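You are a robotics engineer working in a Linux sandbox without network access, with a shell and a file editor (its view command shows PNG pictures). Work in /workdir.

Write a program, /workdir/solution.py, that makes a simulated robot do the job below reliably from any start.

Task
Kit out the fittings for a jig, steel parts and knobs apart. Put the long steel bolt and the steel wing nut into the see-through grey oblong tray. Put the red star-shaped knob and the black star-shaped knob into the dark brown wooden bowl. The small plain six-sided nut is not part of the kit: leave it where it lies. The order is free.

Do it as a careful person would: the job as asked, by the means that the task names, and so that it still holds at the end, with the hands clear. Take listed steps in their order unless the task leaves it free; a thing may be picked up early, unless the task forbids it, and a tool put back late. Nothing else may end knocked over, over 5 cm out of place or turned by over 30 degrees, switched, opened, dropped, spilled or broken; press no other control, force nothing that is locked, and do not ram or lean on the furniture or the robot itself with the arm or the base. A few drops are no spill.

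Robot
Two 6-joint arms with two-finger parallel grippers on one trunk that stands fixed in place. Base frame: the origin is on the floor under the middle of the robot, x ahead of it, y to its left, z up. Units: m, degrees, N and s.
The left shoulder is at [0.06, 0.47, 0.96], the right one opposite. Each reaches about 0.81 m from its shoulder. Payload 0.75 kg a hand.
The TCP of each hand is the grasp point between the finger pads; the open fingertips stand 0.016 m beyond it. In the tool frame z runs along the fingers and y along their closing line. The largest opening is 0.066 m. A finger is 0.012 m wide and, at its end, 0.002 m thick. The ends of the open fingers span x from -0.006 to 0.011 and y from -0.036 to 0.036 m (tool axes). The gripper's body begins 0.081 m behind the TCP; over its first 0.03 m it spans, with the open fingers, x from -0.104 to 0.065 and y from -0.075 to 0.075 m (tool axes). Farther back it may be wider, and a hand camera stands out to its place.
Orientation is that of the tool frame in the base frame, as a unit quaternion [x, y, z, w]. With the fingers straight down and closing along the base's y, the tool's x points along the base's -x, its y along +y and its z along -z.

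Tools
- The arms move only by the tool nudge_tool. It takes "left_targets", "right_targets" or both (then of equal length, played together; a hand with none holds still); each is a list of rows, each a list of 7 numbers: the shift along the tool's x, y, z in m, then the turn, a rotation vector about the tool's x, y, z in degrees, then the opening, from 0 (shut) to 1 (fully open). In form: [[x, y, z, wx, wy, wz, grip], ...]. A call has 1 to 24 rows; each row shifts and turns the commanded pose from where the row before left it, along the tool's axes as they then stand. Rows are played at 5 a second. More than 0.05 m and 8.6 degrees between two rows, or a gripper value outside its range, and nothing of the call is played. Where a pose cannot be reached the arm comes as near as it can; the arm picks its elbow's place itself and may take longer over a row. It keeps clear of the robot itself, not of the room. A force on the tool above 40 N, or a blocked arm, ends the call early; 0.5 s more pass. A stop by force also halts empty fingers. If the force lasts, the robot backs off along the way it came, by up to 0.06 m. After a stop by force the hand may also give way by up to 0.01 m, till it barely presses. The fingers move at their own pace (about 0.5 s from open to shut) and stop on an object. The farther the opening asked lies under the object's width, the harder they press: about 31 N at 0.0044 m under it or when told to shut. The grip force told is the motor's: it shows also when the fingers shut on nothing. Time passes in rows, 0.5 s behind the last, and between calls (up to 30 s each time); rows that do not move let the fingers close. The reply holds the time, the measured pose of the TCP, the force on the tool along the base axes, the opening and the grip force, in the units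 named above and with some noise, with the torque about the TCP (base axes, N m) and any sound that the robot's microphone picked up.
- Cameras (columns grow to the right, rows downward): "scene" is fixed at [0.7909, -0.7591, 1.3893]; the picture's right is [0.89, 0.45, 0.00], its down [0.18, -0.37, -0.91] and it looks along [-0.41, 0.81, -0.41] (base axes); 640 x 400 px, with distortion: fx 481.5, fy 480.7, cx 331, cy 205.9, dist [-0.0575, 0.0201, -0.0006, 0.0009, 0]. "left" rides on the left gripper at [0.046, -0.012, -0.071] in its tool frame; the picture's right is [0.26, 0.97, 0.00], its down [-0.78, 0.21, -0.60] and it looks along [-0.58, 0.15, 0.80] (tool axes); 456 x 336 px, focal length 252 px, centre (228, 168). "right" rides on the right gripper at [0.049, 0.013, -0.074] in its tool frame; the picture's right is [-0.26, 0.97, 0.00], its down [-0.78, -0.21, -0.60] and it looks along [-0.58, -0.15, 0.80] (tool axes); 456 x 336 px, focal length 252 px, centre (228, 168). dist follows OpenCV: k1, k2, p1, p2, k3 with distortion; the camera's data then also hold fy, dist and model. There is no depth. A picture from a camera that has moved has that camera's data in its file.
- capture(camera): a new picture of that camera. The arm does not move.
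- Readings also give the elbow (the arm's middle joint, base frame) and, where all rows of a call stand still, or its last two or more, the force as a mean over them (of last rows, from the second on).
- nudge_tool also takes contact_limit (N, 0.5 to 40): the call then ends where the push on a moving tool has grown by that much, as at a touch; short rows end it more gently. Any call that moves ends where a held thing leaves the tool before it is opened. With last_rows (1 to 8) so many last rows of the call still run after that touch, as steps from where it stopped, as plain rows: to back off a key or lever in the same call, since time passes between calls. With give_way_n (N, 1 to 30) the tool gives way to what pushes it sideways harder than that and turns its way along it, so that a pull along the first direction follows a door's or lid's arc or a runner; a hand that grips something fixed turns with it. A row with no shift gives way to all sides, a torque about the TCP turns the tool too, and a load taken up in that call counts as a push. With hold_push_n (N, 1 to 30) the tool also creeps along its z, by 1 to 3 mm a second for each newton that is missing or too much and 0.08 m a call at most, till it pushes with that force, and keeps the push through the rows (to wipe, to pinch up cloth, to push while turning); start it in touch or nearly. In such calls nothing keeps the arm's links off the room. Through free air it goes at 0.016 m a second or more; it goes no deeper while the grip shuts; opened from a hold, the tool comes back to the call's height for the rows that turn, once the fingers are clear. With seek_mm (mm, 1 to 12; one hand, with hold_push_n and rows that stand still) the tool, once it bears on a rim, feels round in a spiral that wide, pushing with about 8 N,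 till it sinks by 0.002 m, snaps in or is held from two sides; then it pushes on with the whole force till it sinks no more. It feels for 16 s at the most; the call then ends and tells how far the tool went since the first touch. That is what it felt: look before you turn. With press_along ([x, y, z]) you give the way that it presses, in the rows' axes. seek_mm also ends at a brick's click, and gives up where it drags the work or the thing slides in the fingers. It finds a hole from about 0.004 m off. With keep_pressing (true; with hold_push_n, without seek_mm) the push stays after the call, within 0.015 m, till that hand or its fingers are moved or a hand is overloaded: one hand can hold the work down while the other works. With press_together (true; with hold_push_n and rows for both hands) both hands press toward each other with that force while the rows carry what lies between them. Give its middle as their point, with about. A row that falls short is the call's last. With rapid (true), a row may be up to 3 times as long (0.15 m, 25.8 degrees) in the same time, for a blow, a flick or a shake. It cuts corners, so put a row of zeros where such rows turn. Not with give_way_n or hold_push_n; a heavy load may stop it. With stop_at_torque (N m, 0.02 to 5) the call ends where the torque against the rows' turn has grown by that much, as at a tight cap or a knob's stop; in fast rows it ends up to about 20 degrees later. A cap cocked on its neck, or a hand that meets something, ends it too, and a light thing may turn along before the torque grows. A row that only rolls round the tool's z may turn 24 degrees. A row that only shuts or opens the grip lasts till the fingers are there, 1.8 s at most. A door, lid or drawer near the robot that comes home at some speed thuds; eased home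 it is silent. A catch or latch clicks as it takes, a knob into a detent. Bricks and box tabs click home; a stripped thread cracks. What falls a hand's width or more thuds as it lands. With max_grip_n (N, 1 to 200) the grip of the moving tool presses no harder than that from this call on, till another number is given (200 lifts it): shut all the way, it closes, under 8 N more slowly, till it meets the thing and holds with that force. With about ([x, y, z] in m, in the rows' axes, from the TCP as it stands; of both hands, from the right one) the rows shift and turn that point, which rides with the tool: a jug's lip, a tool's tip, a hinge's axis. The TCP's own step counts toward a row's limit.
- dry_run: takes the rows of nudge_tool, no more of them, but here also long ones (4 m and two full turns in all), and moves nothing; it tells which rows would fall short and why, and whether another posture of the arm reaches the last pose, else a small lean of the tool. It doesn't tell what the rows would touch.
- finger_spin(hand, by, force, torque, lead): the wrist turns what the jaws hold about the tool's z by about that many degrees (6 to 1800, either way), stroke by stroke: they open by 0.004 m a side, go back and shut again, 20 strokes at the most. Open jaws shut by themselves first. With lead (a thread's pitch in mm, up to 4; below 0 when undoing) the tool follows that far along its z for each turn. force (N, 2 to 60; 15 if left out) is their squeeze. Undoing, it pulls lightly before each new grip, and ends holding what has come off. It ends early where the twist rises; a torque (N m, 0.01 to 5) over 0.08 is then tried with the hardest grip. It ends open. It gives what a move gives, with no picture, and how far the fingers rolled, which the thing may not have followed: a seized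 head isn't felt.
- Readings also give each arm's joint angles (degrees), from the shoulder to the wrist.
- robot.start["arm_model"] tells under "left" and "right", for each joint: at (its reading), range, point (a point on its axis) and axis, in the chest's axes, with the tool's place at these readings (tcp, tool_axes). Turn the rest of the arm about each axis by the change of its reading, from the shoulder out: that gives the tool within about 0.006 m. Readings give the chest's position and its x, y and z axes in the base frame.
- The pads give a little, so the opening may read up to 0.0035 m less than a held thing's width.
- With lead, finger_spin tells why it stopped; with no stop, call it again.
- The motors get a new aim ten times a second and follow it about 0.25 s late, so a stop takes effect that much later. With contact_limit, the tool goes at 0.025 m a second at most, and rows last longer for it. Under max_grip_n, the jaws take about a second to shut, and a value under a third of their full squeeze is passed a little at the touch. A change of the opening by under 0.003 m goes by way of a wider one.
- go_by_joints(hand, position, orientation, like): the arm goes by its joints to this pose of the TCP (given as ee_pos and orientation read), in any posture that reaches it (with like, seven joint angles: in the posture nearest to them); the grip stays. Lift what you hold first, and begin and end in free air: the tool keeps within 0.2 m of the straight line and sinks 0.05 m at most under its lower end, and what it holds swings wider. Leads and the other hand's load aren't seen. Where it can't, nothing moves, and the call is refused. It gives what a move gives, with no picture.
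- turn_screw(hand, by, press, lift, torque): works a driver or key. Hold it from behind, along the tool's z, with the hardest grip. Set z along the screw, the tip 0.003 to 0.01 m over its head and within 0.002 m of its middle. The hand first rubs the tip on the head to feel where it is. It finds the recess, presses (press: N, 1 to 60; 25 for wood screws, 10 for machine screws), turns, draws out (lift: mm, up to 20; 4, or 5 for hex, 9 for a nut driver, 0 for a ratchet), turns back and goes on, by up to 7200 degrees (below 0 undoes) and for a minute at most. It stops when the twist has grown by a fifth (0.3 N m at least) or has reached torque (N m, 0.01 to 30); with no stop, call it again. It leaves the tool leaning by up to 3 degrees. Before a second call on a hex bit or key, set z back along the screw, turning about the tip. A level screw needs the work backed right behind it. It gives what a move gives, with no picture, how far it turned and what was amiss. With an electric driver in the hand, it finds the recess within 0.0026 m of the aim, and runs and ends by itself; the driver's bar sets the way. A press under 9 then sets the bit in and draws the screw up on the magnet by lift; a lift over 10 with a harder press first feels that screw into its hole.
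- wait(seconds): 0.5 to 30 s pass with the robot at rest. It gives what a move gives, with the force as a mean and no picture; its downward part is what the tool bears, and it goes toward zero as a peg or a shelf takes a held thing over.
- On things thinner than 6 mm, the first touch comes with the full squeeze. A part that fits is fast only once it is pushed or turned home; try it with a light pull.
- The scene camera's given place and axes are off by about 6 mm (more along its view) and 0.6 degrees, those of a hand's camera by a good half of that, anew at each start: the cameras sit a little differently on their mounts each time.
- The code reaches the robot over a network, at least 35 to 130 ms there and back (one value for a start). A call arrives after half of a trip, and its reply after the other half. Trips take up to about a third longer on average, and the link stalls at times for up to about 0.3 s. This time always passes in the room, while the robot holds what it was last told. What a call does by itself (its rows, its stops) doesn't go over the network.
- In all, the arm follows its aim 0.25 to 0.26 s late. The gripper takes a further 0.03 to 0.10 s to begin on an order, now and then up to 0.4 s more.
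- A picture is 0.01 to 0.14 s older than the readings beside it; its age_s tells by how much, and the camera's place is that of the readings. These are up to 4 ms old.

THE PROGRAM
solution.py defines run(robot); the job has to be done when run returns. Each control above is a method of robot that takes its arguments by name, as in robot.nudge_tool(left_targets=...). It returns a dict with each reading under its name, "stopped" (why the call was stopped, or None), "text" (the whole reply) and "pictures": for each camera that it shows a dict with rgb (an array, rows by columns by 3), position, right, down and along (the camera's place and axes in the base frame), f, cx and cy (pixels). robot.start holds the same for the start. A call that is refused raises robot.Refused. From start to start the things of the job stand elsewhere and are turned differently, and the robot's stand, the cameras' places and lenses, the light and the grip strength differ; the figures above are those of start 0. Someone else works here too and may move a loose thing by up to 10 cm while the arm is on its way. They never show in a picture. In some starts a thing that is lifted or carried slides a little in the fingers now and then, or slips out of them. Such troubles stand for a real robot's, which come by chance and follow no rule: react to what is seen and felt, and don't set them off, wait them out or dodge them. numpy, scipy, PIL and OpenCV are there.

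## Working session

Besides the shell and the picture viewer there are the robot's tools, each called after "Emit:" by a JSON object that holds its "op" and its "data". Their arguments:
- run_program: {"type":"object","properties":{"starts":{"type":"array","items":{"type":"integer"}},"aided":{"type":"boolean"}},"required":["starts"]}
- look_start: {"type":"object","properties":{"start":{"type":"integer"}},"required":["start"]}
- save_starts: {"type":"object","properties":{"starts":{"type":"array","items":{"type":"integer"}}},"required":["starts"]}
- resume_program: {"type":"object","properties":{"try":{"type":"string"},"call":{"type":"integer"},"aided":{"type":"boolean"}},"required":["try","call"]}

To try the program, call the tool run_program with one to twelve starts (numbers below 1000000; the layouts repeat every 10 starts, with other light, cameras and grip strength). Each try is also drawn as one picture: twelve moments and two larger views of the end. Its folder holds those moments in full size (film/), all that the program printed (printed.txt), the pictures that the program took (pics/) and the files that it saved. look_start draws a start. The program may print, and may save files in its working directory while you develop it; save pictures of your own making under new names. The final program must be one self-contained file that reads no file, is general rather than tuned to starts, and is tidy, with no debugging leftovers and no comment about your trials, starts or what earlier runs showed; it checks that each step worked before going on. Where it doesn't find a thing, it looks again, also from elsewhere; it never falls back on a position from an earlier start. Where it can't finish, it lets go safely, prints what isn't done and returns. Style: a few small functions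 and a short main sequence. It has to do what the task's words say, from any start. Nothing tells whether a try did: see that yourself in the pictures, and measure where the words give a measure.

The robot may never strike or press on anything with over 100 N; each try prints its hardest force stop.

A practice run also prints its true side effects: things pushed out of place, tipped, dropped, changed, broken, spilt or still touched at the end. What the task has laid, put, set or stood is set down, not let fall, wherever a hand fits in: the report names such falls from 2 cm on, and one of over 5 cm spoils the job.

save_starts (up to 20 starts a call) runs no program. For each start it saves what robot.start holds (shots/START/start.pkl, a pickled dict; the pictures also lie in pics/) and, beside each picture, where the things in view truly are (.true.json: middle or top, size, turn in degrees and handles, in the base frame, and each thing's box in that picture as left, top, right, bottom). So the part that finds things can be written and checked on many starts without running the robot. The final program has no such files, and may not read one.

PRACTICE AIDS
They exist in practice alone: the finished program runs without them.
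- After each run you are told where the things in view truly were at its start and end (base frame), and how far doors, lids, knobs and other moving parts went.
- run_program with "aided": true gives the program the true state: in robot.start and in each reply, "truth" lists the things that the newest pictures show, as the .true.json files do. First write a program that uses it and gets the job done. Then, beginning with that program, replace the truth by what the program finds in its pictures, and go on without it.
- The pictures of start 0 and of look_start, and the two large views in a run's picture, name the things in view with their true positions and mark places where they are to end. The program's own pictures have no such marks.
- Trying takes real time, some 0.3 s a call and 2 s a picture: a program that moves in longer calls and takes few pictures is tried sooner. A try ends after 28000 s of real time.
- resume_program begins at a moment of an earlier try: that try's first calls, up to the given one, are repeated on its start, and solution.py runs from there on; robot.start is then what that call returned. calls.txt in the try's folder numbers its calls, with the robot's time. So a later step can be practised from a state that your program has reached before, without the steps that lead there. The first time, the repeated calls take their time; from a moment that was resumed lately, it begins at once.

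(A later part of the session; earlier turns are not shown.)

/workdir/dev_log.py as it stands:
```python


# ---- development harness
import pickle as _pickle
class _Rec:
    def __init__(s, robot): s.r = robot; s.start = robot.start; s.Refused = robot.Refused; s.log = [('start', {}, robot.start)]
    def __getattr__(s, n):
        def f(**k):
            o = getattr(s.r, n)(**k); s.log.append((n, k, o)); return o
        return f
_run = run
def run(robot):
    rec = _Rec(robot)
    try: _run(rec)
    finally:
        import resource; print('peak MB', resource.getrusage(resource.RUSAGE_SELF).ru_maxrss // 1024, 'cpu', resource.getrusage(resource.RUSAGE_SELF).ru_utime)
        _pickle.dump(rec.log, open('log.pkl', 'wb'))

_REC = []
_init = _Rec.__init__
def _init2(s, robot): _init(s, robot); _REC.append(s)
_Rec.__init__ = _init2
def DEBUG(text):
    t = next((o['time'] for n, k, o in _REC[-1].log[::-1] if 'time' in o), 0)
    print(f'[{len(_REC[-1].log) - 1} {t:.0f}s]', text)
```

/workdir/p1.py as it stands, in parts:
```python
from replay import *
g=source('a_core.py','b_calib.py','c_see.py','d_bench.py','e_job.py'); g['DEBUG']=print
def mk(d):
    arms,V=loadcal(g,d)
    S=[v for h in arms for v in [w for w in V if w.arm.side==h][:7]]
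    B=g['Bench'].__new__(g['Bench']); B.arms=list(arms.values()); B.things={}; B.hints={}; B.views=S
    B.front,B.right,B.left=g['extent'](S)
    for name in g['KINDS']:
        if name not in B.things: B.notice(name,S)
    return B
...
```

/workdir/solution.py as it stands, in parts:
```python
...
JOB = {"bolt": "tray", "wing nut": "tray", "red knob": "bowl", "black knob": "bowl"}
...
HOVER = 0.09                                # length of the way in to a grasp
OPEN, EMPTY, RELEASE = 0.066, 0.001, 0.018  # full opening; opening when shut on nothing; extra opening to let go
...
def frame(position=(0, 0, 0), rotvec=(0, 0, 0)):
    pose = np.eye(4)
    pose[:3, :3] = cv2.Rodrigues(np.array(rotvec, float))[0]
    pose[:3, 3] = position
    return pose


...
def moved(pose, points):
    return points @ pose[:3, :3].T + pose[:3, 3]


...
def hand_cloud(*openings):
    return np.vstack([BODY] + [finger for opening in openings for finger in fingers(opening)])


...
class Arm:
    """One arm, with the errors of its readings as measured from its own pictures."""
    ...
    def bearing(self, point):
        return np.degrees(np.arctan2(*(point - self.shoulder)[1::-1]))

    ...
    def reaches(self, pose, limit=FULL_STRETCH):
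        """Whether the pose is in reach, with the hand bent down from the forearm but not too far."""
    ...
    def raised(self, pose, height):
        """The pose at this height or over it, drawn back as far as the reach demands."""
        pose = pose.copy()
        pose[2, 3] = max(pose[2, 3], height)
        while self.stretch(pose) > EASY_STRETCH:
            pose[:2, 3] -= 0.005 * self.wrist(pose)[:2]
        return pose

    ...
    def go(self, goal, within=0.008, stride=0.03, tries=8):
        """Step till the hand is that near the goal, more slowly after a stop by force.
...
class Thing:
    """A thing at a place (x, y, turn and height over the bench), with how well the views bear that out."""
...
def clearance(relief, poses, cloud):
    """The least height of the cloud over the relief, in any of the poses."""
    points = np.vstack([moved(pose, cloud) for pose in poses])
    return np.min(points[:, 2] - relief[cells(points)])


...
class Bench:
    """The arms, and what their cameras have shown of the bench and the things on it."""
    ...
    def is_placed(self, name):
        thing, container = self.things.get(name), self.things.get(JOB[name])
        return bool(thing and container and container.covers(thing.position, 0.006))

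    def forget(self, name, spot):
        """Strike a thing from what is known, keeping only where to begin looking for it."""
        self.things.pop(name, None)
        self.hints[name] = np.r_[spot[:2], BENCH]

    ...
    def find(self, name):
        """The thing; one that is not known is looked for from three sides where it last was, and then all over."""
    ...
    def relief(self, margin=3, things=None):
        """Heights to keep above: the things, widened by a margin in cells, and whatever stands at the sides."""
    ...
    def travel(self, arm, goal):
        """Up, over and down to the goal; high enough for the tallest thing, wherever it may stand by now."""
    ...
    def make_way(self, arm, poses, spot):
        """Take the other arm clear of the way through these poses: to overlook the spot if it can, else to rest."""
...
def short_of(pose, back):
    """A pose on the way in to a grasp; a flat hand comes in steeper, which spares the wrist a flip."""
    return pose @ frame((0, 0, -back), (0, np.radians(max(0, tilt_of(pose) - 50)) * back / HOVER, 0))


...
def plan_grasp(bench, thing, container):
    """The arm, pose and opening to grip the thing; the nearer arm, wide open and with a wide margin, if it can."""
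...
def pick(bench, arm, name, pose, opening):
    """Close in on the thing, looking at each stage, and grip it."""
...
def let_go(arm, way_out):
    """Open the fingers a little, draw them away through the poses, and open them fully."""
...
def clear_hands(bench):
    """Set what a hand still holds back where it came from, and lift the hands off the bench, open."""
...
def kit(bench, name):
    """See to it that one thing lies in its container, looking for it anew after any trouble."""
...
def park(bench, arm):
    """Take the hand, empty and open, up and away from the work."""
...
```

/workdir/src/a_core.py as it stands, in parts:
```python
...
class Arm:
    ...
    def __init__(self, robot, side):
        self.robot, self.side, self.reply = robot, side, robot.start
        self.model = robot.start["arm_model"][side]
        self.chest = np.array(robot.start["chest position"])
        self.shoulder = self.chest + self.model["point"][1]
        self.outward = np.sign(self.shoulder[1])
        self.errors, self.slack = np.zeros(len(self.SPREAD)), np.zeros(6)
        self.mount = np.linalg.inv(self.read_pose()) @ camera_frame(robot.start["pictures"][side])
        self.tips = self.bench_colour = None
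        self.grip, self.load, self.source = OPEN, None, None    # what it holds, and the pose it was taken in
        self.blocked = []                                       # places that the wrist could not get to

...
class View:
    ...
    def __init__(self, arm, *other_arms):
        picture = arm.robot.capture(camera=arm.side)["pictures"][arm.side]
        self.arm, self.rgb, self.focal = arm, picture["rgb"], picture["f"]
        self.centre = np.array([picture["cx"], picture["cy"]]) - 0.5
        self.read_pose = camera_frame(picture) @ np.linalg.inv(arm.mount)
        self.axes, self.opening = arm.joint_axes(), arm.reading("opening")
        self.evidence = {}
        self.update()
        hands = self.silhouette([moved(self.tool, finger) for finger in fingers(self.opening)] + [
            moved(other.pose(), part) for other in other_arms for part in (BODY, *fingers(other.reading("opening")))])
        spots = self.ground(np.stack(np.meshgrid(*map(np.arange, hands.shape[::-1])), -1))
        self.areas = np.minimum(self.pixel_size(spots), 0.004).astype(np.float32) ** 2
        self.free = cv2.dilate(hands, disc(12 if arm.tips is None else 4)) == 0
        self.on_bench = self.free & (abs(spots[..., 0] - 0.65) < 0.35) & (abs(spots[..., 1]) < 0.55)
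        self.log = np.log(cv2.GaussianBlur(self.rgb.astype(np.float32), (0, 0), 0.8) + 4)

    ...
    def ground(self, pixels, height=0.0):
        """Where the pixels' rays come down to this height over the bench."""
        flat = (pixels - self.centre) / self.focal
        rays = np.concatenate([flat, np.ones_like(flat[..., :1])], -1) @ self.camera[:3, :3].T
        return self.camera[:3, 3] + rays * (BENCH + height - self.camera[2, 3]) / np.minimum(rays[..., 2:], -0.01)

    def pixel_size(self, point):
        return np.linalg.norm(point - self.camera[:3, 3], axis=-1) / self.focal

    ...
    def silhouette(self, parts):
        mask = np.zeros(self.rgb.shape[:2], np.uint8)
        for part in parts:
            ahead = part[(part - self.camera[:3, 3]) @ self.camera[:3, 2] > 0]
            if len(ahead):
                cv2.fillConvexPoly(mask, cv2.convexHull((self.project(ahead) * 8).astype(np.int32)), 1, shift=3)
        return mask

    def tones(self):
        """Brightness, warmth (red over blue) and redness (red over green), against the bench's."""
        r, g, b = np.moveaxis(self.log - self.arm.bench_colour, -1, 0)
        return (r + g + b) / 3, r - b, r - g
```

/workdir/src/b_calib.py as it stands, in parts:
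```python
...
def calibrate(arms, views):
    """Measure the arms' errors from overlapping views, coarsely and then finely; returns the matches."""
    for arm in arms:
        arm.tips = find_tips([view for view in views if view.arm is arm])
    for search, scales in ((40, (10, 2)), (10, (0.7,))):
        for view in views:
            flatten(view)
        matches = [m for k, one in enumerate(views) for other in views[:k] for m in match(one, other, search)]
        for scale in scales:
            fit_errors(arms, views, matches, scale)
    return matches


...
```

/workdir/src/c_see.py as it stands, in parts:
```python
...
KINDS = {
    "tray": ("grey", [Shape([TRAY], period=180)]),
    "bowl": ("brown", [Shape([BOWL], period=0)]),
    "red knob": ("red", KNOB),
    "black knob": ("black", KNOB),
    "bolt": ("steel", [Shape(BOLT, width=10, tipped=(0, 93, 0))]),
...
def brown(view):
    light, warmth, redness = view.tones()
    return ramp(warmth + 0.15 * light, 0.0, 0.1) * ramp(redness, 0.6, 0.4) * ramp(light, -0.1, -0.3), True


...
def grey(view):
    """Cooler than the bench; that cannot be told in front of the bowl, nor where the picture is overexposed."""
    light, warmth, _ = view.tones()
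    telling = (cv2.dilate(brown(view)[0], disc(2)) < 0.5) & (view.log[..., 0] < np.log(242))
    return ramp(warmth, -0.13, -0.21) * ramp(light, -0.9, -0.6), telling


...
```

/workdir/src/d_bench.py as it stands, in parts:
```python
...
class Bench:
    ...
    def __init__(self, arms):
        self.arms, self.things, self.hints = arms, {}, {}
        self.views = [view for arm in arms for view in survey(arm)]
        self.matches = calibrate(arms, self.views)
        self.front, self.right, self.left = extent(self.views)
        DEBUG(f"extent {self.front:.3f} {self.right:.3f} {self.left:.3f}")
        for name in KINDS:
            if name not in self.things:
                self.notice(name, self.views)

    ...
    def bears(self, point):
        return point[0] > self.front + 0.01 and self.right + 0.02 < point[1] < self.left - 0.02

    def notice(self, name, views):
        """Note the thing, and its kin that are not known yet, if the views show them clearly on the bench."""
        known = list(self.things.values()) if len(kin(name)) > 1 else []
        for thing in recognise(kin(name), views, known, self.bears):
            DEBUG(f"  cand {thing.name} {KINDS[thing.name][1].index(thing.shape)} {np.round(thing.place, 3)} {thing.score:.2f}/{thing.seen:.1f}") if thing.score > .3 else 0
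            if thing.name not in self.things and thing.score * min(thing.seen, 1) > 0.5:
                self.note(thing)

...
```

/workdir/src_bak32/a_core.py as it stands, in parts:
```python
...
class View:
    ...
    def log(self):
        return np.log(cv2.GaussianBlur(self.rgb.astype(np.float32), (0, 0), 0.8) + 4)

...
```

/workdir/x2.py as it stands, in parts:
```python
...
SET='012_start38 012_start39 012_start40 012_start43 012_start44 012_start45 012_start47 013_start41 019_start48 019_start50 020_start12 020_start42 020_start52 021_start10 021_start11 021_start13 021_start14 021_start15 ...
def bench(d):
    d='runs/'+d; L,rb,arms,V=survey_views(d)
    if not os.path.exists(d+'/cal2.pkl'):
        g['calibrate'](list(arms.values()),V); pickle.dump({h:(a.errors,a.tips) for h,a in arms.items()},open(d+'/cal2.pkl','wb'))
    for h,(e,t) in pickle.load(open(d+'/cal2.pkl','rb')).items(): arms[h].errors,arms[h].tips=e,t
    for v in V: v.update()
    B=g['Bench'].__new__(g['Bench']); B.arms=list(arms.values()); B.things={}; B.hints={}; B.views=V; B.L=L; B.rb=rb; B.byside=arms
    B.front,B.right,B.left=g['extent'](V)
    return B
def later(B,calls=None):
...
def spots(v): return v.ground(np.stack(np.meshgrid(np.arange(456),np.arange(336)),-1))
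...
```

```bash
cd /workdir && python3 - <<'EOF'
import re
def sub(f,a,b):
    s=open('src/'+f).read(); assert s.count(a)==1,(f,a,s.count(a)); open('src/'+f,'w').write(s.replace(a,b))
sub('a_core.py',"self.tips = self.bench_colour = None","self.tips = self.bench_colour = self.bench_front = None")
sub('a_core.py',"        spots = self.ground(np.stack(np.meshgrid(*map(np.arange, hands.shape[::-1])), -1))\n","        spots = self.spots()\n")
sub('a_core.py',"    def pixel_size(self, point):",'''    def spots(self):
        """The place on the bench of each pixel."""
        return self.ground(np.stack(np.meshgrid(*map(np.arange, self.rgb.shape[1::-1])), -1))

    def pixel_size(self, point):''')
sub('c_see.py','''    """Cooler than the bench; that cannot be told in front of the bowl, nor where the picture is overexposed."""
    light, warmth, _ = view.tones()
    telling = (cv2.dilate(brown(view)[0], disc(2)) < 0.5) & (view.log()[..., 0] < np.log(242))
''','''    """Cooler than the bench; that cannot be told against the bowl or the bench's pale edging, nor in a glare."""
    (light, warmth, _), past_edging = view.tones(), view.spots()[..., 0] > view.arm.bench_front
    telling = past_edging & (cv2.dilate(brown(view)[0], disc(2)) < 0.5) & (view.log()[..., 0] < np.log(242))
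''')
sub('d_bench.py',"        for name in KINDS:\n            if name not in self.things:","        for arm in arms:\n            arm.bench_front = self.front\n        for name in KINDS:\n            if name not in self.things:")
sub('d_bench.py',"        return point[0] > self.front + 0.01 and","        \"\"\"Whether the point is on the bench, its front edging included.\"\"\"\n        return point[0] > self.front - 0.03 and")
EOF
sed -i "s/    B.front,B.right,B.left=g\['extent'\](V)/&\n    for a in B.arms: a.bench_front=B.front/" x2.py
sed -i "s/    B.front,B.right,B.left=g\['extent'\](S)/&\n    for a in B.arms: a.bench_front=B.front/" p1.py
cat > x5.py <<'EOF'
from x2 import *
ramp,local_median,disc=g['ramp'],g['local_median'],g['disc']
base=g['steel']
def geo(view):
    a,t=base(view); return a,t&(abs(view.spots()[...,0]-view.arm.bench_front)>.003+view.pixel_size(view.spots()))
def grad(view):
    a,t=base(view); size=view.focal*0.035/(view.camera[2,3]-.93+0.03)
    gl=local_median(view.tones()[0],100,size)
    return a,t&(cv2.morphologyEx(np.maximum(gl,0),cv2.MORPH_GRADIENT,disc(int(size/14)+2))<.15)
def thin(view):
    a,t=base(view); sp=view.spots(); size=view.focal*0.035/(view.camera[2,3]-.93+0.03)
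    return np.where(abs(sp[...,0]-view.arm.bench_front)<.012,cv2.morphologyEx(a,cv2.MORPH_OPEN,disc(int(size/20)+1)),a),t
if __name__=='__main__':
  B=bench('035_start75'); V=list(later(B,(53,56,59,64,67,70))); ims=[]
  for f in (base,geo,grad,thin):
    g['LOOKS']['steel']=f; g['evidence'].cache_clear(); print(f.__name__); row=[]
    for v in V:
        r=g['recognise'](g['kin']('bolt'),[v],[],B.bears)
        print('  ',v.call,[(t.name,np.round(t.place[:3]*[1000,1000,57.3]).tolist(),round(float(t.score),2),round(float(t.seen),1)) for t in r if t.score>.2 and t.position[0]<.46])
        a,t=g['evidence'](v,'steel'); im=np.uint8(np.dstack([a*255,a*255,a*255+(1-t)*80]))
        for th in r:
            if th.score>.3:
                c,_=cv2.findContours(v.silhouette([g['moved'](th.pose,p) for p in th.shape.parts]),0,1); cv2.drawContours(im,c,-1,(0,255,0),1)
        row.append(im[:200])
    ims.append(np.hstack([row[i] for i in (0,2,3,5)]))
  cv2.imwrite('v/a.png',np.vstack(ims))
EOF
python3 x5.py
```

```text
steel
   53 [('bolt', [438.0, -381.0, 294.0], 0.55, 1.0), ('wing nut', [435.0, -242.0, 89.0], 0.27, 1.0)]
   56 [('bolt', [437.0, -382.0, 295.0], 0.55, 1.0), ('bolt', [430.0, -219.0, 214.0], 0.57, 0.1)]
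   59 [('bolt', [438.0, -381.0, 294.0], 0.52, 1.0)]
   64 [('bolt', [438.0, -386.0, 102.0], 0.51, 1.0)]
   67 [('bolt', [439.0, -383.0, 294.0], 0.54, 1.0), ('wing nut', [440.0, -132.0, 300.0], 0.4, 0.6), ('bolt', [436.0, -116.0, 280.0], 0.4, 0.4)]
   70 [('bolt', [440.0, -385.0, 101.0], 0.51, 1.0)]
geo
   53 [('bolt', [437.0, -381.0, 295.0], 0.61, 0.7)]
   56 [('bolt', [436.0, -383.0, 296.0], 0.59, 0.7), ('bolt', [430.0, -219.0, 214.0], 0.57, 0.1)]
   59 [('bolt', [439.0, -380.0, 293.0], 0.53, 0.7)]
   64 [('bolt', [437.0, -381.0, 294.0], 0.56, 0.7)]
   67 [('bolt', [438.0, -383.0, 290.0], 0.59, 0.6), ('wing nut', [437.0, -240.0, 90.0], 0.45, 0.3), ('wing nut', [429.0, -138.0, 120.0], 0.5, 0.1)]
   70 [('bolt', [441.0, -384.0, 99.0], 0.58, 0.5)]
grad
   53 [('bolt', [438.0, -380.0, 294.0], 0.6, 1.0), ('wing nut', [433.0, -490.0, 88.0], 0.31, 0.8), ('wing nut', [440.0, -139.0, 74.0], 0.31, 0.8), ('wing nut', [435.0, -240.0, 90.0], 0.31, 0.5)]
   56 [('bolt', [437.0, -381.0, 294.0], 0.57, 1.0), ('wing nut', [431.0, -248.0, 101.0], 0.51, 0.2)]
   59 [('bolt', [439.0, -380.0, 292.0], 0.56, 0.8), ('wing nut', [431.0, -256.0, 103.0], 0.72, 0.1)]
   64 [('bolt', [436.0, -379.0, 294.0], 0.59, 0.8)]
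   67 [('bolt', [437.0, -381.0, 296.0], 0.57, 0.8), ('wing nut', [434.0, -244.0, 89.0], 0.32, 0.6), ('wing nut', [437.0, -143.0, 290.0], 0.36, 0.3)]
   70 [('bolt', [438.0, -378.0, 293.0], 0.55, 1.0), ('wing nut', [434.0, -240.0, 90.0], 0.35, 0.6), ('wing nut', [432.0, -157.0, 100.0], 0.61, 0.1)]
thin
   53 [('bolt', [437.0, -382.0, 297.0], 0.5, 1.0)]
   56 [('bolt', [438.0, -383.0, 294.0], 0.5, 1.0), ('bolt', [430.0, -219.0, 214.0], 0.57, 0.1)]
   59 [('nut', [447.0, -402.0, 0.0], 0.56, 1.0), ('wing nut', [432.0, -248.0, 100.0], 0.55, 0.1)]
   64 [('bolt', [437.0, -381.0, 294.0], 0.49, 1.0)]
   67 [('bolt', [439.0, -384.0, 294.0], 0.51, 1.0), ('wing nut', [437.0, -140.0, 100.0], 0.35, 0.7)]
   70 [('wing nut', [444.0, -391.0, 104.0], 0.53, 1.0)]
```

View /workdir/v/a.png

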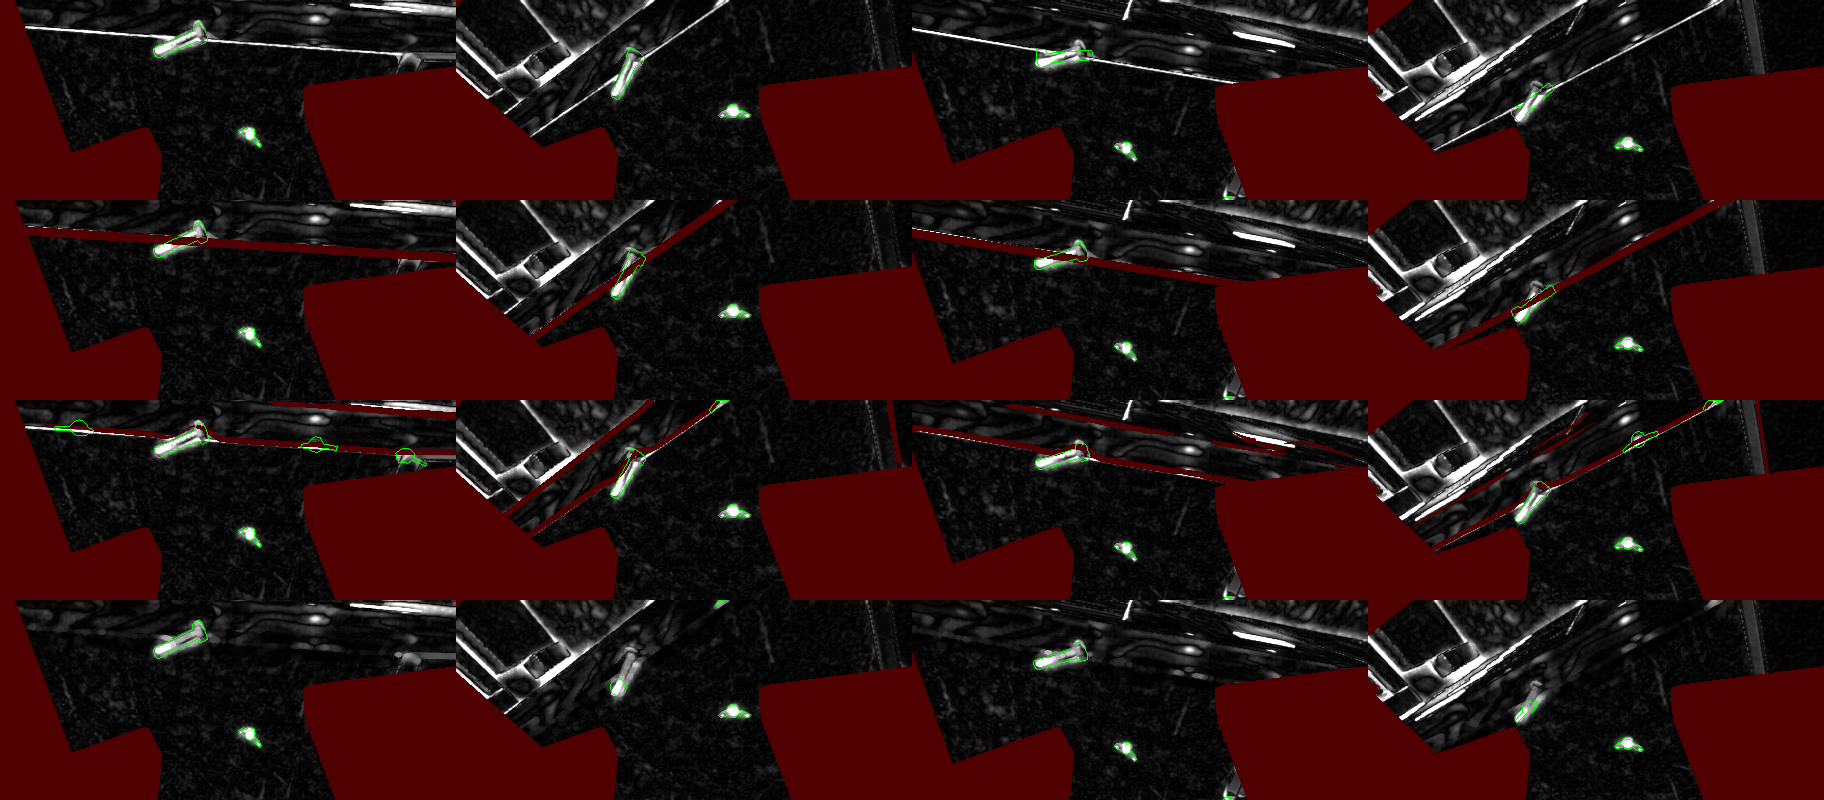

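```bash
cd /workdir && cat > x6.py <<'EOF'
from x2 import *
for d in SET[int(sys.argv[1])::4]:
    B=bench(d)
    for name in g['KINDS']:
        if name not in B.things: B.notice(name,B.views)
    print('==',d,'front %.3f'%B.front,{n:(*np.round(t.place[:2]*1000).astype(int).tolist(),round(float(t.score*min(t.seen,1)),2)) for n,t in B.things.items()},flush=True)
    strip=lambda p:B.bears(p) and p[0]<B.front+.012
    V=B.views+list(later(B))[:40]
    for k,vs in enumerate([B.views]+[[v] for v in V]):
        if k and not (vs[0].on_bench&(abs(vs[0].spots()[...,0]-B.front+.01)<.02)).sum()>300: continue
        for name in ('bolt','black knob','red knob','tray','bowl'):
            known=list(B.things.values()) if name=='bolt' else []
            for t in g['recognise'](g['kin'](name),vs,known,strip):
                if t.score*min(t.seen,1)>.42: print('   ',k,getattr(vs[0],'call',''),t.name,np.round(t.place[:3],3),'%.2f/%.1f'%(t.score,t.seen),flush=True)
EOF
export OMP_NUM_THREADS=1 OPENBLAS_NUM_THREADS=1
(timeout 570 python3 x6.py 0 > x2a.txt 2>&1 &) ; timeout 570 python3 x6.py 3 > x2b.txt 2>&1; sleep 5; cat x2a.txt x2b.txt
```

```text
== 012_start38 front 0.331 {'tray': (398, -119, 0.96), 'bowl': (530, 90, 0.97), 'red knob': (367, 224, 0.83), 'black knob': (618, 282, 0.85), 'nut': (669, 0, 0.8), 'bolt': (485, -354, 0.72), 'wing nut': (420, -275, 0.59)}
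    2  nut [ 0.32 -0.    0.  ] 0.53/1.0
    17 40 wing nut [ 0.34 -0.15  0.57] 0.51/1.0
    17 40 nut [0.32 0.   0.  ] 0.64/0.7
    23 72 wing nut [ 0.34 -0.15  0.5 ] 0.51/1.0
    28 94 wing nut [ 0.34 -0.15  0.55] 0.52/1.0
    28 94 nut [ 0.32 -0.    0.  ] 0.46/1.0
    29 97 wing nut [ 0.34 -0.16  0.42] 0.53/1.0
    29 97 nut [ 0.32 -0.    0.  ] 0.49/1.0
    31 113 wing nut [ 0.34 -0.15  0.52] 0.51/1.0
    31 113 nut [ 0.32 -0.    0.  ] 0.48/1.0
== 012_start44 front 0.327 {'tray': (444, -260, 0.95), 'bowl': (401, -40, 0.93), 'red knob': (369, 182, 0.81), 'black knob': (499, 171, 0.71), 'nut': (601, -110, 0.84), 'wing nut': (603, -257, 0.78), 'bolt': (398, -403, 0.69)}
    0  nut [ 0.32 -0.11  0.  ] 0.55/1.1
    2  nut [ 0.32 -0.11  0.  ] 0.62/1.0
    33 101 nut [ 0.32 -0.11  0.  ] 0.50/1.0
    38 113 nut [ 0.32 -0.11  0.  ] 0.51/1.0
    39 117 nut [ 0.32 -0.11  0.  ] 0.52/1.0
    41 132 nut [ 0.32 -0.11  0.  ] 0.51/1.0
    46 144 nut [ 0.32 -0.11  0.  ] 0.47/1.0
    47 147 nut [ 0.32 -0.11  0.  ] 0.51/1.0
== 019_start48 front 0.331 {'tray': (397, -120, 0.96), 'bowl': (530, 88, 0.95), 'red knob': (367, 223, 0.81), 'black knob': (618, 281, 0.84), 'nut': (669, 0, 0.79), 'bolt': (484, -354, 0.73), 'wing nut': (420, -275, 0.71)}
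    0  nut [ 0.32 -0.    0.  ] 0.42/3.0
    23 56 wing nut [ 0.34 -0.15  0.8 ] 0.46/1.0
    25 71 wing nut [ 0.34 -0.16  0.5 ] 0.44/1.0
    30 83 wing nut [ 0.34 -0.15  0.65] 0.43/1.0
    50 169 nut [ 0.32 -0.01  0.  ] 0.56/1.0
== 020_start52 front 0.336 {'tray': (507, -149, 0.92), 'bowl': (699, 88, 0.97), 'red knob': (565, 233, 0.83), 'black knob': (802, 234, 0.64), 'bolt': (689, -313, 0.77), 'wing nut': (762, -195, 0.75)}
    0  nut [ 0.33 -0.01  0.  ] 0.47/3.0
    2  nut [ 0.33 -0.01  0.  ] 0.63/1.0
    10  nut [ 0.33 -0.01  0.  ] 0.51/1.0
== 021_start14 front 0.329 {'tray': (448, -260, 0.9), 'bowl': (403, -39, 0.92), 'red knob': (369, 182, 0.81), 'black knob': (500, 172, 0.76), 'nut': (602, -110, 0.8), 'wing nut': (603, -258, 0.72), 'bolt': (398, -404, 0.65)}
    0  nut [ 0.32 -0.11  0.  ] 0.45/1.2
    2  nut [ 0.32 -0.11  0.  ] 0.51/1.0
== 022_start3 front 0.338 {'tray': (559, -54, 0.93), 'bowl': (511, 134, 0.97), 'red knob': (522, 284, 0.74), 'black knob': (686, 197, 0.81), 'nut': (743, 54, 0.81), 'bolt': (538, -236, 0.77), 'wing nut': (623, -184, 0.63)}
    2  nut [ 0.33 -0.1   0.  ] 0.58/1.0
== 022_start9 front 0.339 {'tray': (527, -194, 0.88), 'bowl': (444, -10, 0.95), 'red knob': (461, 190, 0.79), 'black knob': (626, 203, 0.81), 'nut': (744, -103, 0.77), 'bolt': (622, -400, 0.73), 'wing nut': (526, -378, 0.7)}
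    10  nut [ 0.33 -0.    0.  ] 0.49/1.0
    47 163 wing nut [ 0.33 -0.    1.25] 0.48/1.0
== 028_start54 front 0.329 {'tray': (446, -260, 0.94), 'bowl': (403, -39, 0.92), 'red knob': (368, 183, 0.81), 'black knob': (502, 171, 0.8), 'nut': (603, -109, 0.83), 'wing nut': (605, -257, 0.75), 'bolt': (400, -403, 0.67)}
    0  wing nut [ 0.32 -0.11  1.99] 0.43/1.9
    2  nut [ 0.32 -0.11  0.  ] 0.52/1.0
    39 113 nut [ 0.32 -0.11  0.  ] 0.43/1.0
    41 116 nut [ 0.32 -0.11  0.  ] 0.43/1.0
    43 119 nut [ 0.32 -0.11  0.  ] 0.43/1.0
    45 122 nut [ 0.32 -0.11  0.  ] 0.44/1.0
    47 128 nut [ 0.32 -0.11  0.  ] 0.44/1.0
    48 132 nut [ 0.32 -0.11  0.  ] 0.42/1.0
    50 144 nut [ 0.32 -0.11  0.  ] 0.44/1.0
    52 147 nut [ 0.32 -0.11  0.  ] 0.44/1.0
    54 150 nut [ 0.32 -0.11  0.  ] 0.45/1.0
    56 153 nut [ 0.32 -0.11  0.  ] 0.44/1.0
== 035_start78 front 0.331 {'tray': (398, -119, 0.96), 'bowl': (530, 89, 0.96), 'red knob': (368, 223, 0.82), 'black knob': (619, 281, 0.84), 'nut': (670, 0, 0.79), 'bolt': (485, -354, 0.74), 'wing nut': (421, -275, 0.58)}
    0  nut [ 0.32 -0.    0.  ] 0.44/3.0
    10  nut [ 0.32 -0.    0.  ] 0.58/1.0
    17 40 wing nut [ 0.34 -0.16  0.57] 0.52/1.0
    25 64 wing nut [ 0.34 -0.16  0.5 ] 0.52/1.0
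    26 67 wing nut [ 0.34 -0.16  0.47] 0.52/1.0
    32 89 wing nut [ 0.34 -0.16  0.47] 0.50/1.0
    34 92 nut [0.32 0.   0.  ] 0.61/0.8
    36 99 wing nut [ 0.34 -0.16  0.55] 0.49/1.0
    37 102 wing nut [ 0.34 -0.16  4.74] 0.54/1.0
== 012_start43 front 0.338 {'tray': (558, -56, 0.93), 'bowl': (511, 134, 0.97), 'red knob': (523, 284, 0.74), 'black knob': (687, 196, 0.78), 'nut': (744, 53, 0.79), 'bolt': (537, -239, 0.78), 'wing nut': (623, -184, 0.64)}
== 013_start41 front 0.336 {'tray': (457, -8, 0.92), 'bowl': (448, 196, 0.95), 'red knob': (465, 319, 0.83), 'black knob': (638, 313, 0.76), 'nut': (743, 63, 0.82), 'wing nut': (611, -64, 0.79), 'bolt': (560, -320, 0.72)}
    10  nut [0.33 0.1  0.  ] 0.45/1.0
    22 60 nut [0.33 0.09 0.  ] 0.42/1.0
    30 100 nut [0.33 0.09 0.  ] 0.43/1.0
    33 113 nut [0.33 0.1  0.  ] 0.48/1.0
== 020_start42 front 0.336 {'tray': (508, -149, 0.92), 'bowl': (702, 87, 0.96), 'red knob': (566, 233, 0.83), 'black knob': (807, 235, 0.69), 'bolt': (692, -313, 0.75), 'wing nut': (764, -196, 0.68)}
== 021_start13 front 0.336 {'tray': (557, -54, 0.92), 'bowl': (509, 134, 0.98), 'red knob': (520, 285, 0.71), 'black knob': (685, 196, 0.75), 'nut': (741, 53, 0.78), 'bolt': (537, -237, 0.76), 'wing nut': (621, -184, 0.64)}
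    0  nut [ 0.33 -0.1   0.  ] 0.52/1.0
    2  nut [ 0.33 -0.1   0.  ] 0.52/1.0
== 022_start0 front 0.331 {'tray': (591, -162, 0.92), 'bowl': (518, 60, 0.98), 'red knob': (456, 203, 0.81), 'black knob': (730, 208, 0.76), 'nut': (738, -63, 0.79), 'bolt': (492, -336, 0.66), 'wing nut': (574, -274, 0.65)}
    2  nut [ 0.32 -0.1   0.  ] 0.52/1.0
== 022_start8 front 0.330 {'tray': (396, -119, 0.96), 'bowl': (528, 88, 0.97), 'red knob': (366, 223, 0.83), 'black knob': (616, 280, 0.85), 'nut': (668, -1, 0.8), 'bolt': (484, -354, 0.74), 'wing nut': (419, -275, 0.7)}
    0  nut [ 0.32 -0.    0.  ] 0.42/3.0
    2  nut [ 0.32 -0.01  0.  ] 0.54/1.0
    17 40 wing nut [ 0.34 -0.16  0.4 ] 0.50/1.0
    27 75 bolt [ 0.33 -0.29  4.82] 0.75/0.6
    32 98 wing nut [ 0.34 -0.04  1.45] 0.44/1.0
    50 175 wing nut [ 0.34 -0.04  1.45] 0.47/1.0
== 023_start2 front 0.338 {'tray': (509, -148, 0.92), 'bowl': (702, 87, 0.96), 'red knob': (566, 233, 0.83), 'black knob': (804, 235, 0.69), 'bolt': (691, -314, 0.78), 'wing nut': (765, -195, 0.77)}
    0  nut [ 0.33 -0.01  0.  ] 0.43/3.0
    2  nut [ 0.33 -0.01  0.  ] 0.50/1.0
    10  nut [ 0.33 -0.01  0.  ] 0.54/1.0
== 035_start75 front 0.440 {'tray': (519, -87, 0.94), 'bowl': (493, 69, 0.92), 'red knob': (561, 289, 0.83), 'black knob': (639, 289, 0.78), 'nut': (659, -6, 0.78), 'wing nut': (547, -300, 0.76), 'bolt': (473, -334, 0.62)}
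    1  wing nut [ 0.44 -0.15  1.2 ] 0.47/1.0
    3  bolt [0.41 0.14 4.59] 0.48/1.0
    17 41 wing nut [ 0.43 -0.01  1.99] 0.49/1.0
    17 41 nut [ 0.45 -0.16  0.  ] 0.45/1.0
    19 44 wing nut [ 0.43 -0.01  1.99] 0.49/1.0
    19 44 nut [ 0.44 -0.16  0.  ] 0.43/1.0
    21 53 bolt [ 0.44 -0.38  5.14] 0.55/1.0
    22 56 bolt [ 0.44 -0.38  5.15] 0.55/1.0
    23 59 bolt [ 0.44 -0.38  5.14] 0.52/1.0
    24 64 bolt [ 0.44 -0.39  1.78] 0.51/1.0
    25 67 bolt [ 0.44 -0.38  5.14] 0.54/1.0
    26 70 bolt [ 0.44 -0.39  1.76] 0.51/1.0
    30 90 wing nut [ 0.43 -0.01  1.77] 0.52/1.0
    32 96 wing nut [ 0.43 -0.01  1.55] 0.51/1.0
    33 100 wing nut [ 0.43 -0.01  1.12] 0.49/1.0
    51 173 wing nut [ 0.43 -0.01  2.04] 0.45/1.0
    53 176 wing nut [ 0.43 -0.01  2.02] 0.47/1.0
    55 179 wing nut [ 0.43 -0.01  2.04] 0.47/1.0
    56 187 wing nut [ 0.45 -0.16  3.05] 0.54/1.0
    56 187 wing nut [ 0.43 -0.01  2.04] 0.46/1.0
== 009_start25 front 0.441 {'tray': (521, -85, 0.95), 'bowl': (495, 71, 0.93), 'red knob': (563, 290, 0.79), 'black knob': (639, 290, 0.78), 'nut': (660, -5, 0.76), 'wing nut': (548, -299, 0.75), 'bolt': (474, -334, 0.68)}
    17 40 wing nut [ 0.45 -0.16  2.4 ] 0.51/1.0
    17 40 nut [ 0.43 -0.01  0.  ] 0.49/1.0
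    22 52 wing nut [ 0.43 -0.01  2.02] 0.51/1.0
    23 56 wing nut [ 0.43 -0.01  1.99] 0.45/1.0
    24 64 nut [ 0.43 -0.01  0.  ] 0.42/1.0
    25 69 wing nut [ 0.43 -0.01  1.97] 0.50/1.0
    25 69 wing nut [ 0.44 -0.16  2.29] 0.48/1.0
    30 82 wing nut [ 0.43 -0.01  1.97] 0.50/1.0
    30 82 wing nut [ 0.45 -0.16  2.35] 0.45/1.0
    31 85 wing nut [ 0.43 -0.01  1.99] 0.44/1.0
    33 99 wing nut [ 0.43 -0.01  1.67] 0.43/1.0
    44 139 wing nut [ 0.43 -0.    2.04] 0.50/1.0
    45 145 nut [ 0.43 -0.01  0.  ] 0.44/1.0
    53 181 nut [ 0.43 -0.01  0.  ] 0.42/1.0
    55 190 wing nut [ 0.43 -0.01  2.1 ] 0.54/1.0
```

```bash
cd /workdir && python3 - <<'EOF'
def sub(f,a,b):
    s=open('src/'+f).read(); assert s.count(a)==1,(f,a,s.count(a)); open('src/'+f,'w').write(s.replace(a,b))
sub('d_bench.py',"            if thing.name not in self.things and thing.score * min(thing.seen, 1) > 0.5:",
"            needed = 1 if thing.position[0] > self.front + 0.01 else 2.5    # one view may take a knot for a part\n            if thing.name not in self.things and thing.score * min(thing.seen / needed, 1) > 0.5:")
sub('d_bench.py','"""Whether the point is on the bench, its front edging included."""','"""Whether the point is on the bench, the wooden edging at its front included."""')
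EOF
cat dev_shift.py; echo ------; cat dev_across.py; echo -----; cat dev_drop.py
```

```text
# ---- development: put the belief about a container off, as if it had been moved
_lower, _transfer = lower, transfer
_S = {'n': 0}
def _off(bench, name):
    rng = np.random.default_rng(int(bench.left * 1e4) + _S['n']); a, d = rng.uniform(0, 6.28), rng.uniform(0.02, 0.09)
    shift = d * np.array([np.cos(a), np.sin(a)])
    for key in [JOB[name]] + [k for k in JOB if JOB[k] == JOB[name] and bench.is_placed(k)]:
        bench.things[key] = bench.things[key].shifted(shift)
    DEBUG(f"SHIFTED {JOB[name]} by {np.round(shift, 3)}")
def _l(bench, arm, name):
    _S['n'] += 1; _off(bench, name)
    return _lower(bench, arm, name)
lower = _l
------

_go = grasp_options
def grasp_options(arm, thing, container):
    opts = _go(arm, thing, container)
    if thing.name != "wing nut": return opts
    def ask(p): return abs((np.degrees(np.arctan2(-p[0, 1], p[1, 1])) - np.degrees(thing.place[2]) + 90) % 180 - 90)
    want = 62 + (int(arm.robot.start['pictures']['scene']['f'] * 10) % 28)
    DEBUG(f' want askew {want}')
    return sorted(opts, key=lambda o: abs(ask(o[0]) - want) // 5 + abs(tilt_of(o[0]) - 56) // 5)
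-----

# ---- development: drop each thing once while it is carried
_get = _Rec.__getattr__
_D = {'n': 0, 'grips': 0, 'held': False, 'rng': None}
def _dropping(s, n):
    f = _get(s, n)
    if n != 'nudge_tool': return f
    def g(**k):
        key = next(iter(k)); rows = k[key]; side = key[:-8]
        last = next(o for _, _, o in s.log[::-1] if 'left_opening' in o)
        if _D['rng'] is None: _D['rng'] = np.random.default_rng(int(abs(s.start['left_ee_pos'][0] * 1e4 + s.start['right_ee_pos'][1] * 1e4)) + SEED)
        moving = np.abs(np.array(rows)[:, :6]).max() > 0
        if rows[0][6] == 0 and not moving:
            _D['grips'] += 1; _D['n'] = 0
            _D['drop'] = not _D.get('dropped'); _D['dropped'] = False; _D['when'] = _D['rng'].choice([1, 2, 2]); _D['share'] = _D['rng'].uniform(.3, .9)
        if rows[0][6] == 0 and moving and len(rows) > 4 and last[side + '_opening'] > 0.003:
            _D['n'] += 1
            if _D['drop'] and _D['n'] == _D['when']:
                _D['drop'] = False; _D['dropped'] = True
                cut = max(1, int(len(rows) * _D['share']))
                rr = rows[:cut] + [[0] * 6 + [0.6]] * 3 + [[0] * 6 + [0]] * 4
                o = f(**{key: rr[:24]})
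                DEBUG(f"DROPPED at {o[side + '_ee_pos']} {o['stopped']} {o.get('sound')}")
                if o['stopped']: o = f(**{key: [[0] * 6 + [0.6]] * 3 + [[0] * 6 + [0]] * 4})
                return o
        return f(**k)
    return g
_Rec.__getattr__ = _dropping
SEED = 0
```

```bash
cd /workdir && cat > dev_edge.py <<'EOF'

# ---- development: lay the parts on the bench's edging first
def _edge(robot):
    bench = Bench([Arm(robot, "right"), Arm(robot, "left")])
    rng = np.random.default_rng(int(robot.start['pictures']['scene']['f'] * 100))
    old = dict(bench.things)
    for name in JOB:
        for _ in range(4):
            try:
                clear_hands(bench); thing, container = bench.find(name), bench.find(JOB[name])
                arm, pose, opening = plan_grasp(bench, thing, container)
                bench.make_way(arm, [short_of(pose, HOVER), pose], container.position)
                pick(bench, arm, name, pose, opening)
                thing_at = moved(arm.source, arm.load).mean(0); relief = bench.relief(10)
                for k in range(500):
                    to = np.array([bench.front + rng.uniform(-0.018, 0.01), arm.outward * rng.uniform(0.15, 0.42), thing_at[2] + 0.001])
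                    goal = frame(to) @ frame(rotvec=(0, 0, np.radians(arm.bearing(to) + rng.uniform(-60, 60)) - np.arctan2(-pose[0, 1], pose[1, 1]))) @ frame(-thing_at) @ arm.source
                    if arm.reaches(goal, .57) and clearance(relief, [goal], np.vstack([arm.load, hand_cloud(OPEN)])) > -0.003 and moved(goal, arm.load)[:, 0].min() > bench.front - 0.04: break
                else: goal = arm.source
                up = arm.raised(goal, goal[2, 3] + 0.08)
                bench.make_way(arm, [up, goal], container.position); bench.travel(arm, up); arm.go(goal, 0.003, 0.012)
                rel = goal @ np.linalg.inv(arm.source) @ thing.pose
                let_go(arm, [up]); bench.things[name] = Thing(name, thing.shape, (*rel[:2, 3], np.arctan2(rel[1, 0], rel[0, 0]), 0))
                DEBUG(f"LAID {name} {np.round(bench.things[name].place, 3)} front {bench.front:.3f}")
                break
            except Trouble as t: print('setup', name, t)
    for arm in bench.arms: park(bench, arm)
    if MODE == 'survey':
        arms = [Arm(robot, "right"), Arm(robot, "left")]
        for arm in arms: arm.reply = robot.wait(seconds=0.5)
        bench = Bench(arms)
    else:
        for name in JOB:
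            laid = bench.things[name]; bench.forget(name, laid.position + [0.06, rng.uniform(-.05, .05), 0])
    for name in 2 * list(JOB): kit(bench, name)
    for arm in bench.arms: park(bench, arm)
    for name in JOB: print(name, bench.is_placed(name))
_run = _edge
EOF
(cat src/*.py dev_log.py dev_edge.py; echo "MODE = 'find'") > solution.py; python3 -c "import solution"
```

```text
(no output)
```

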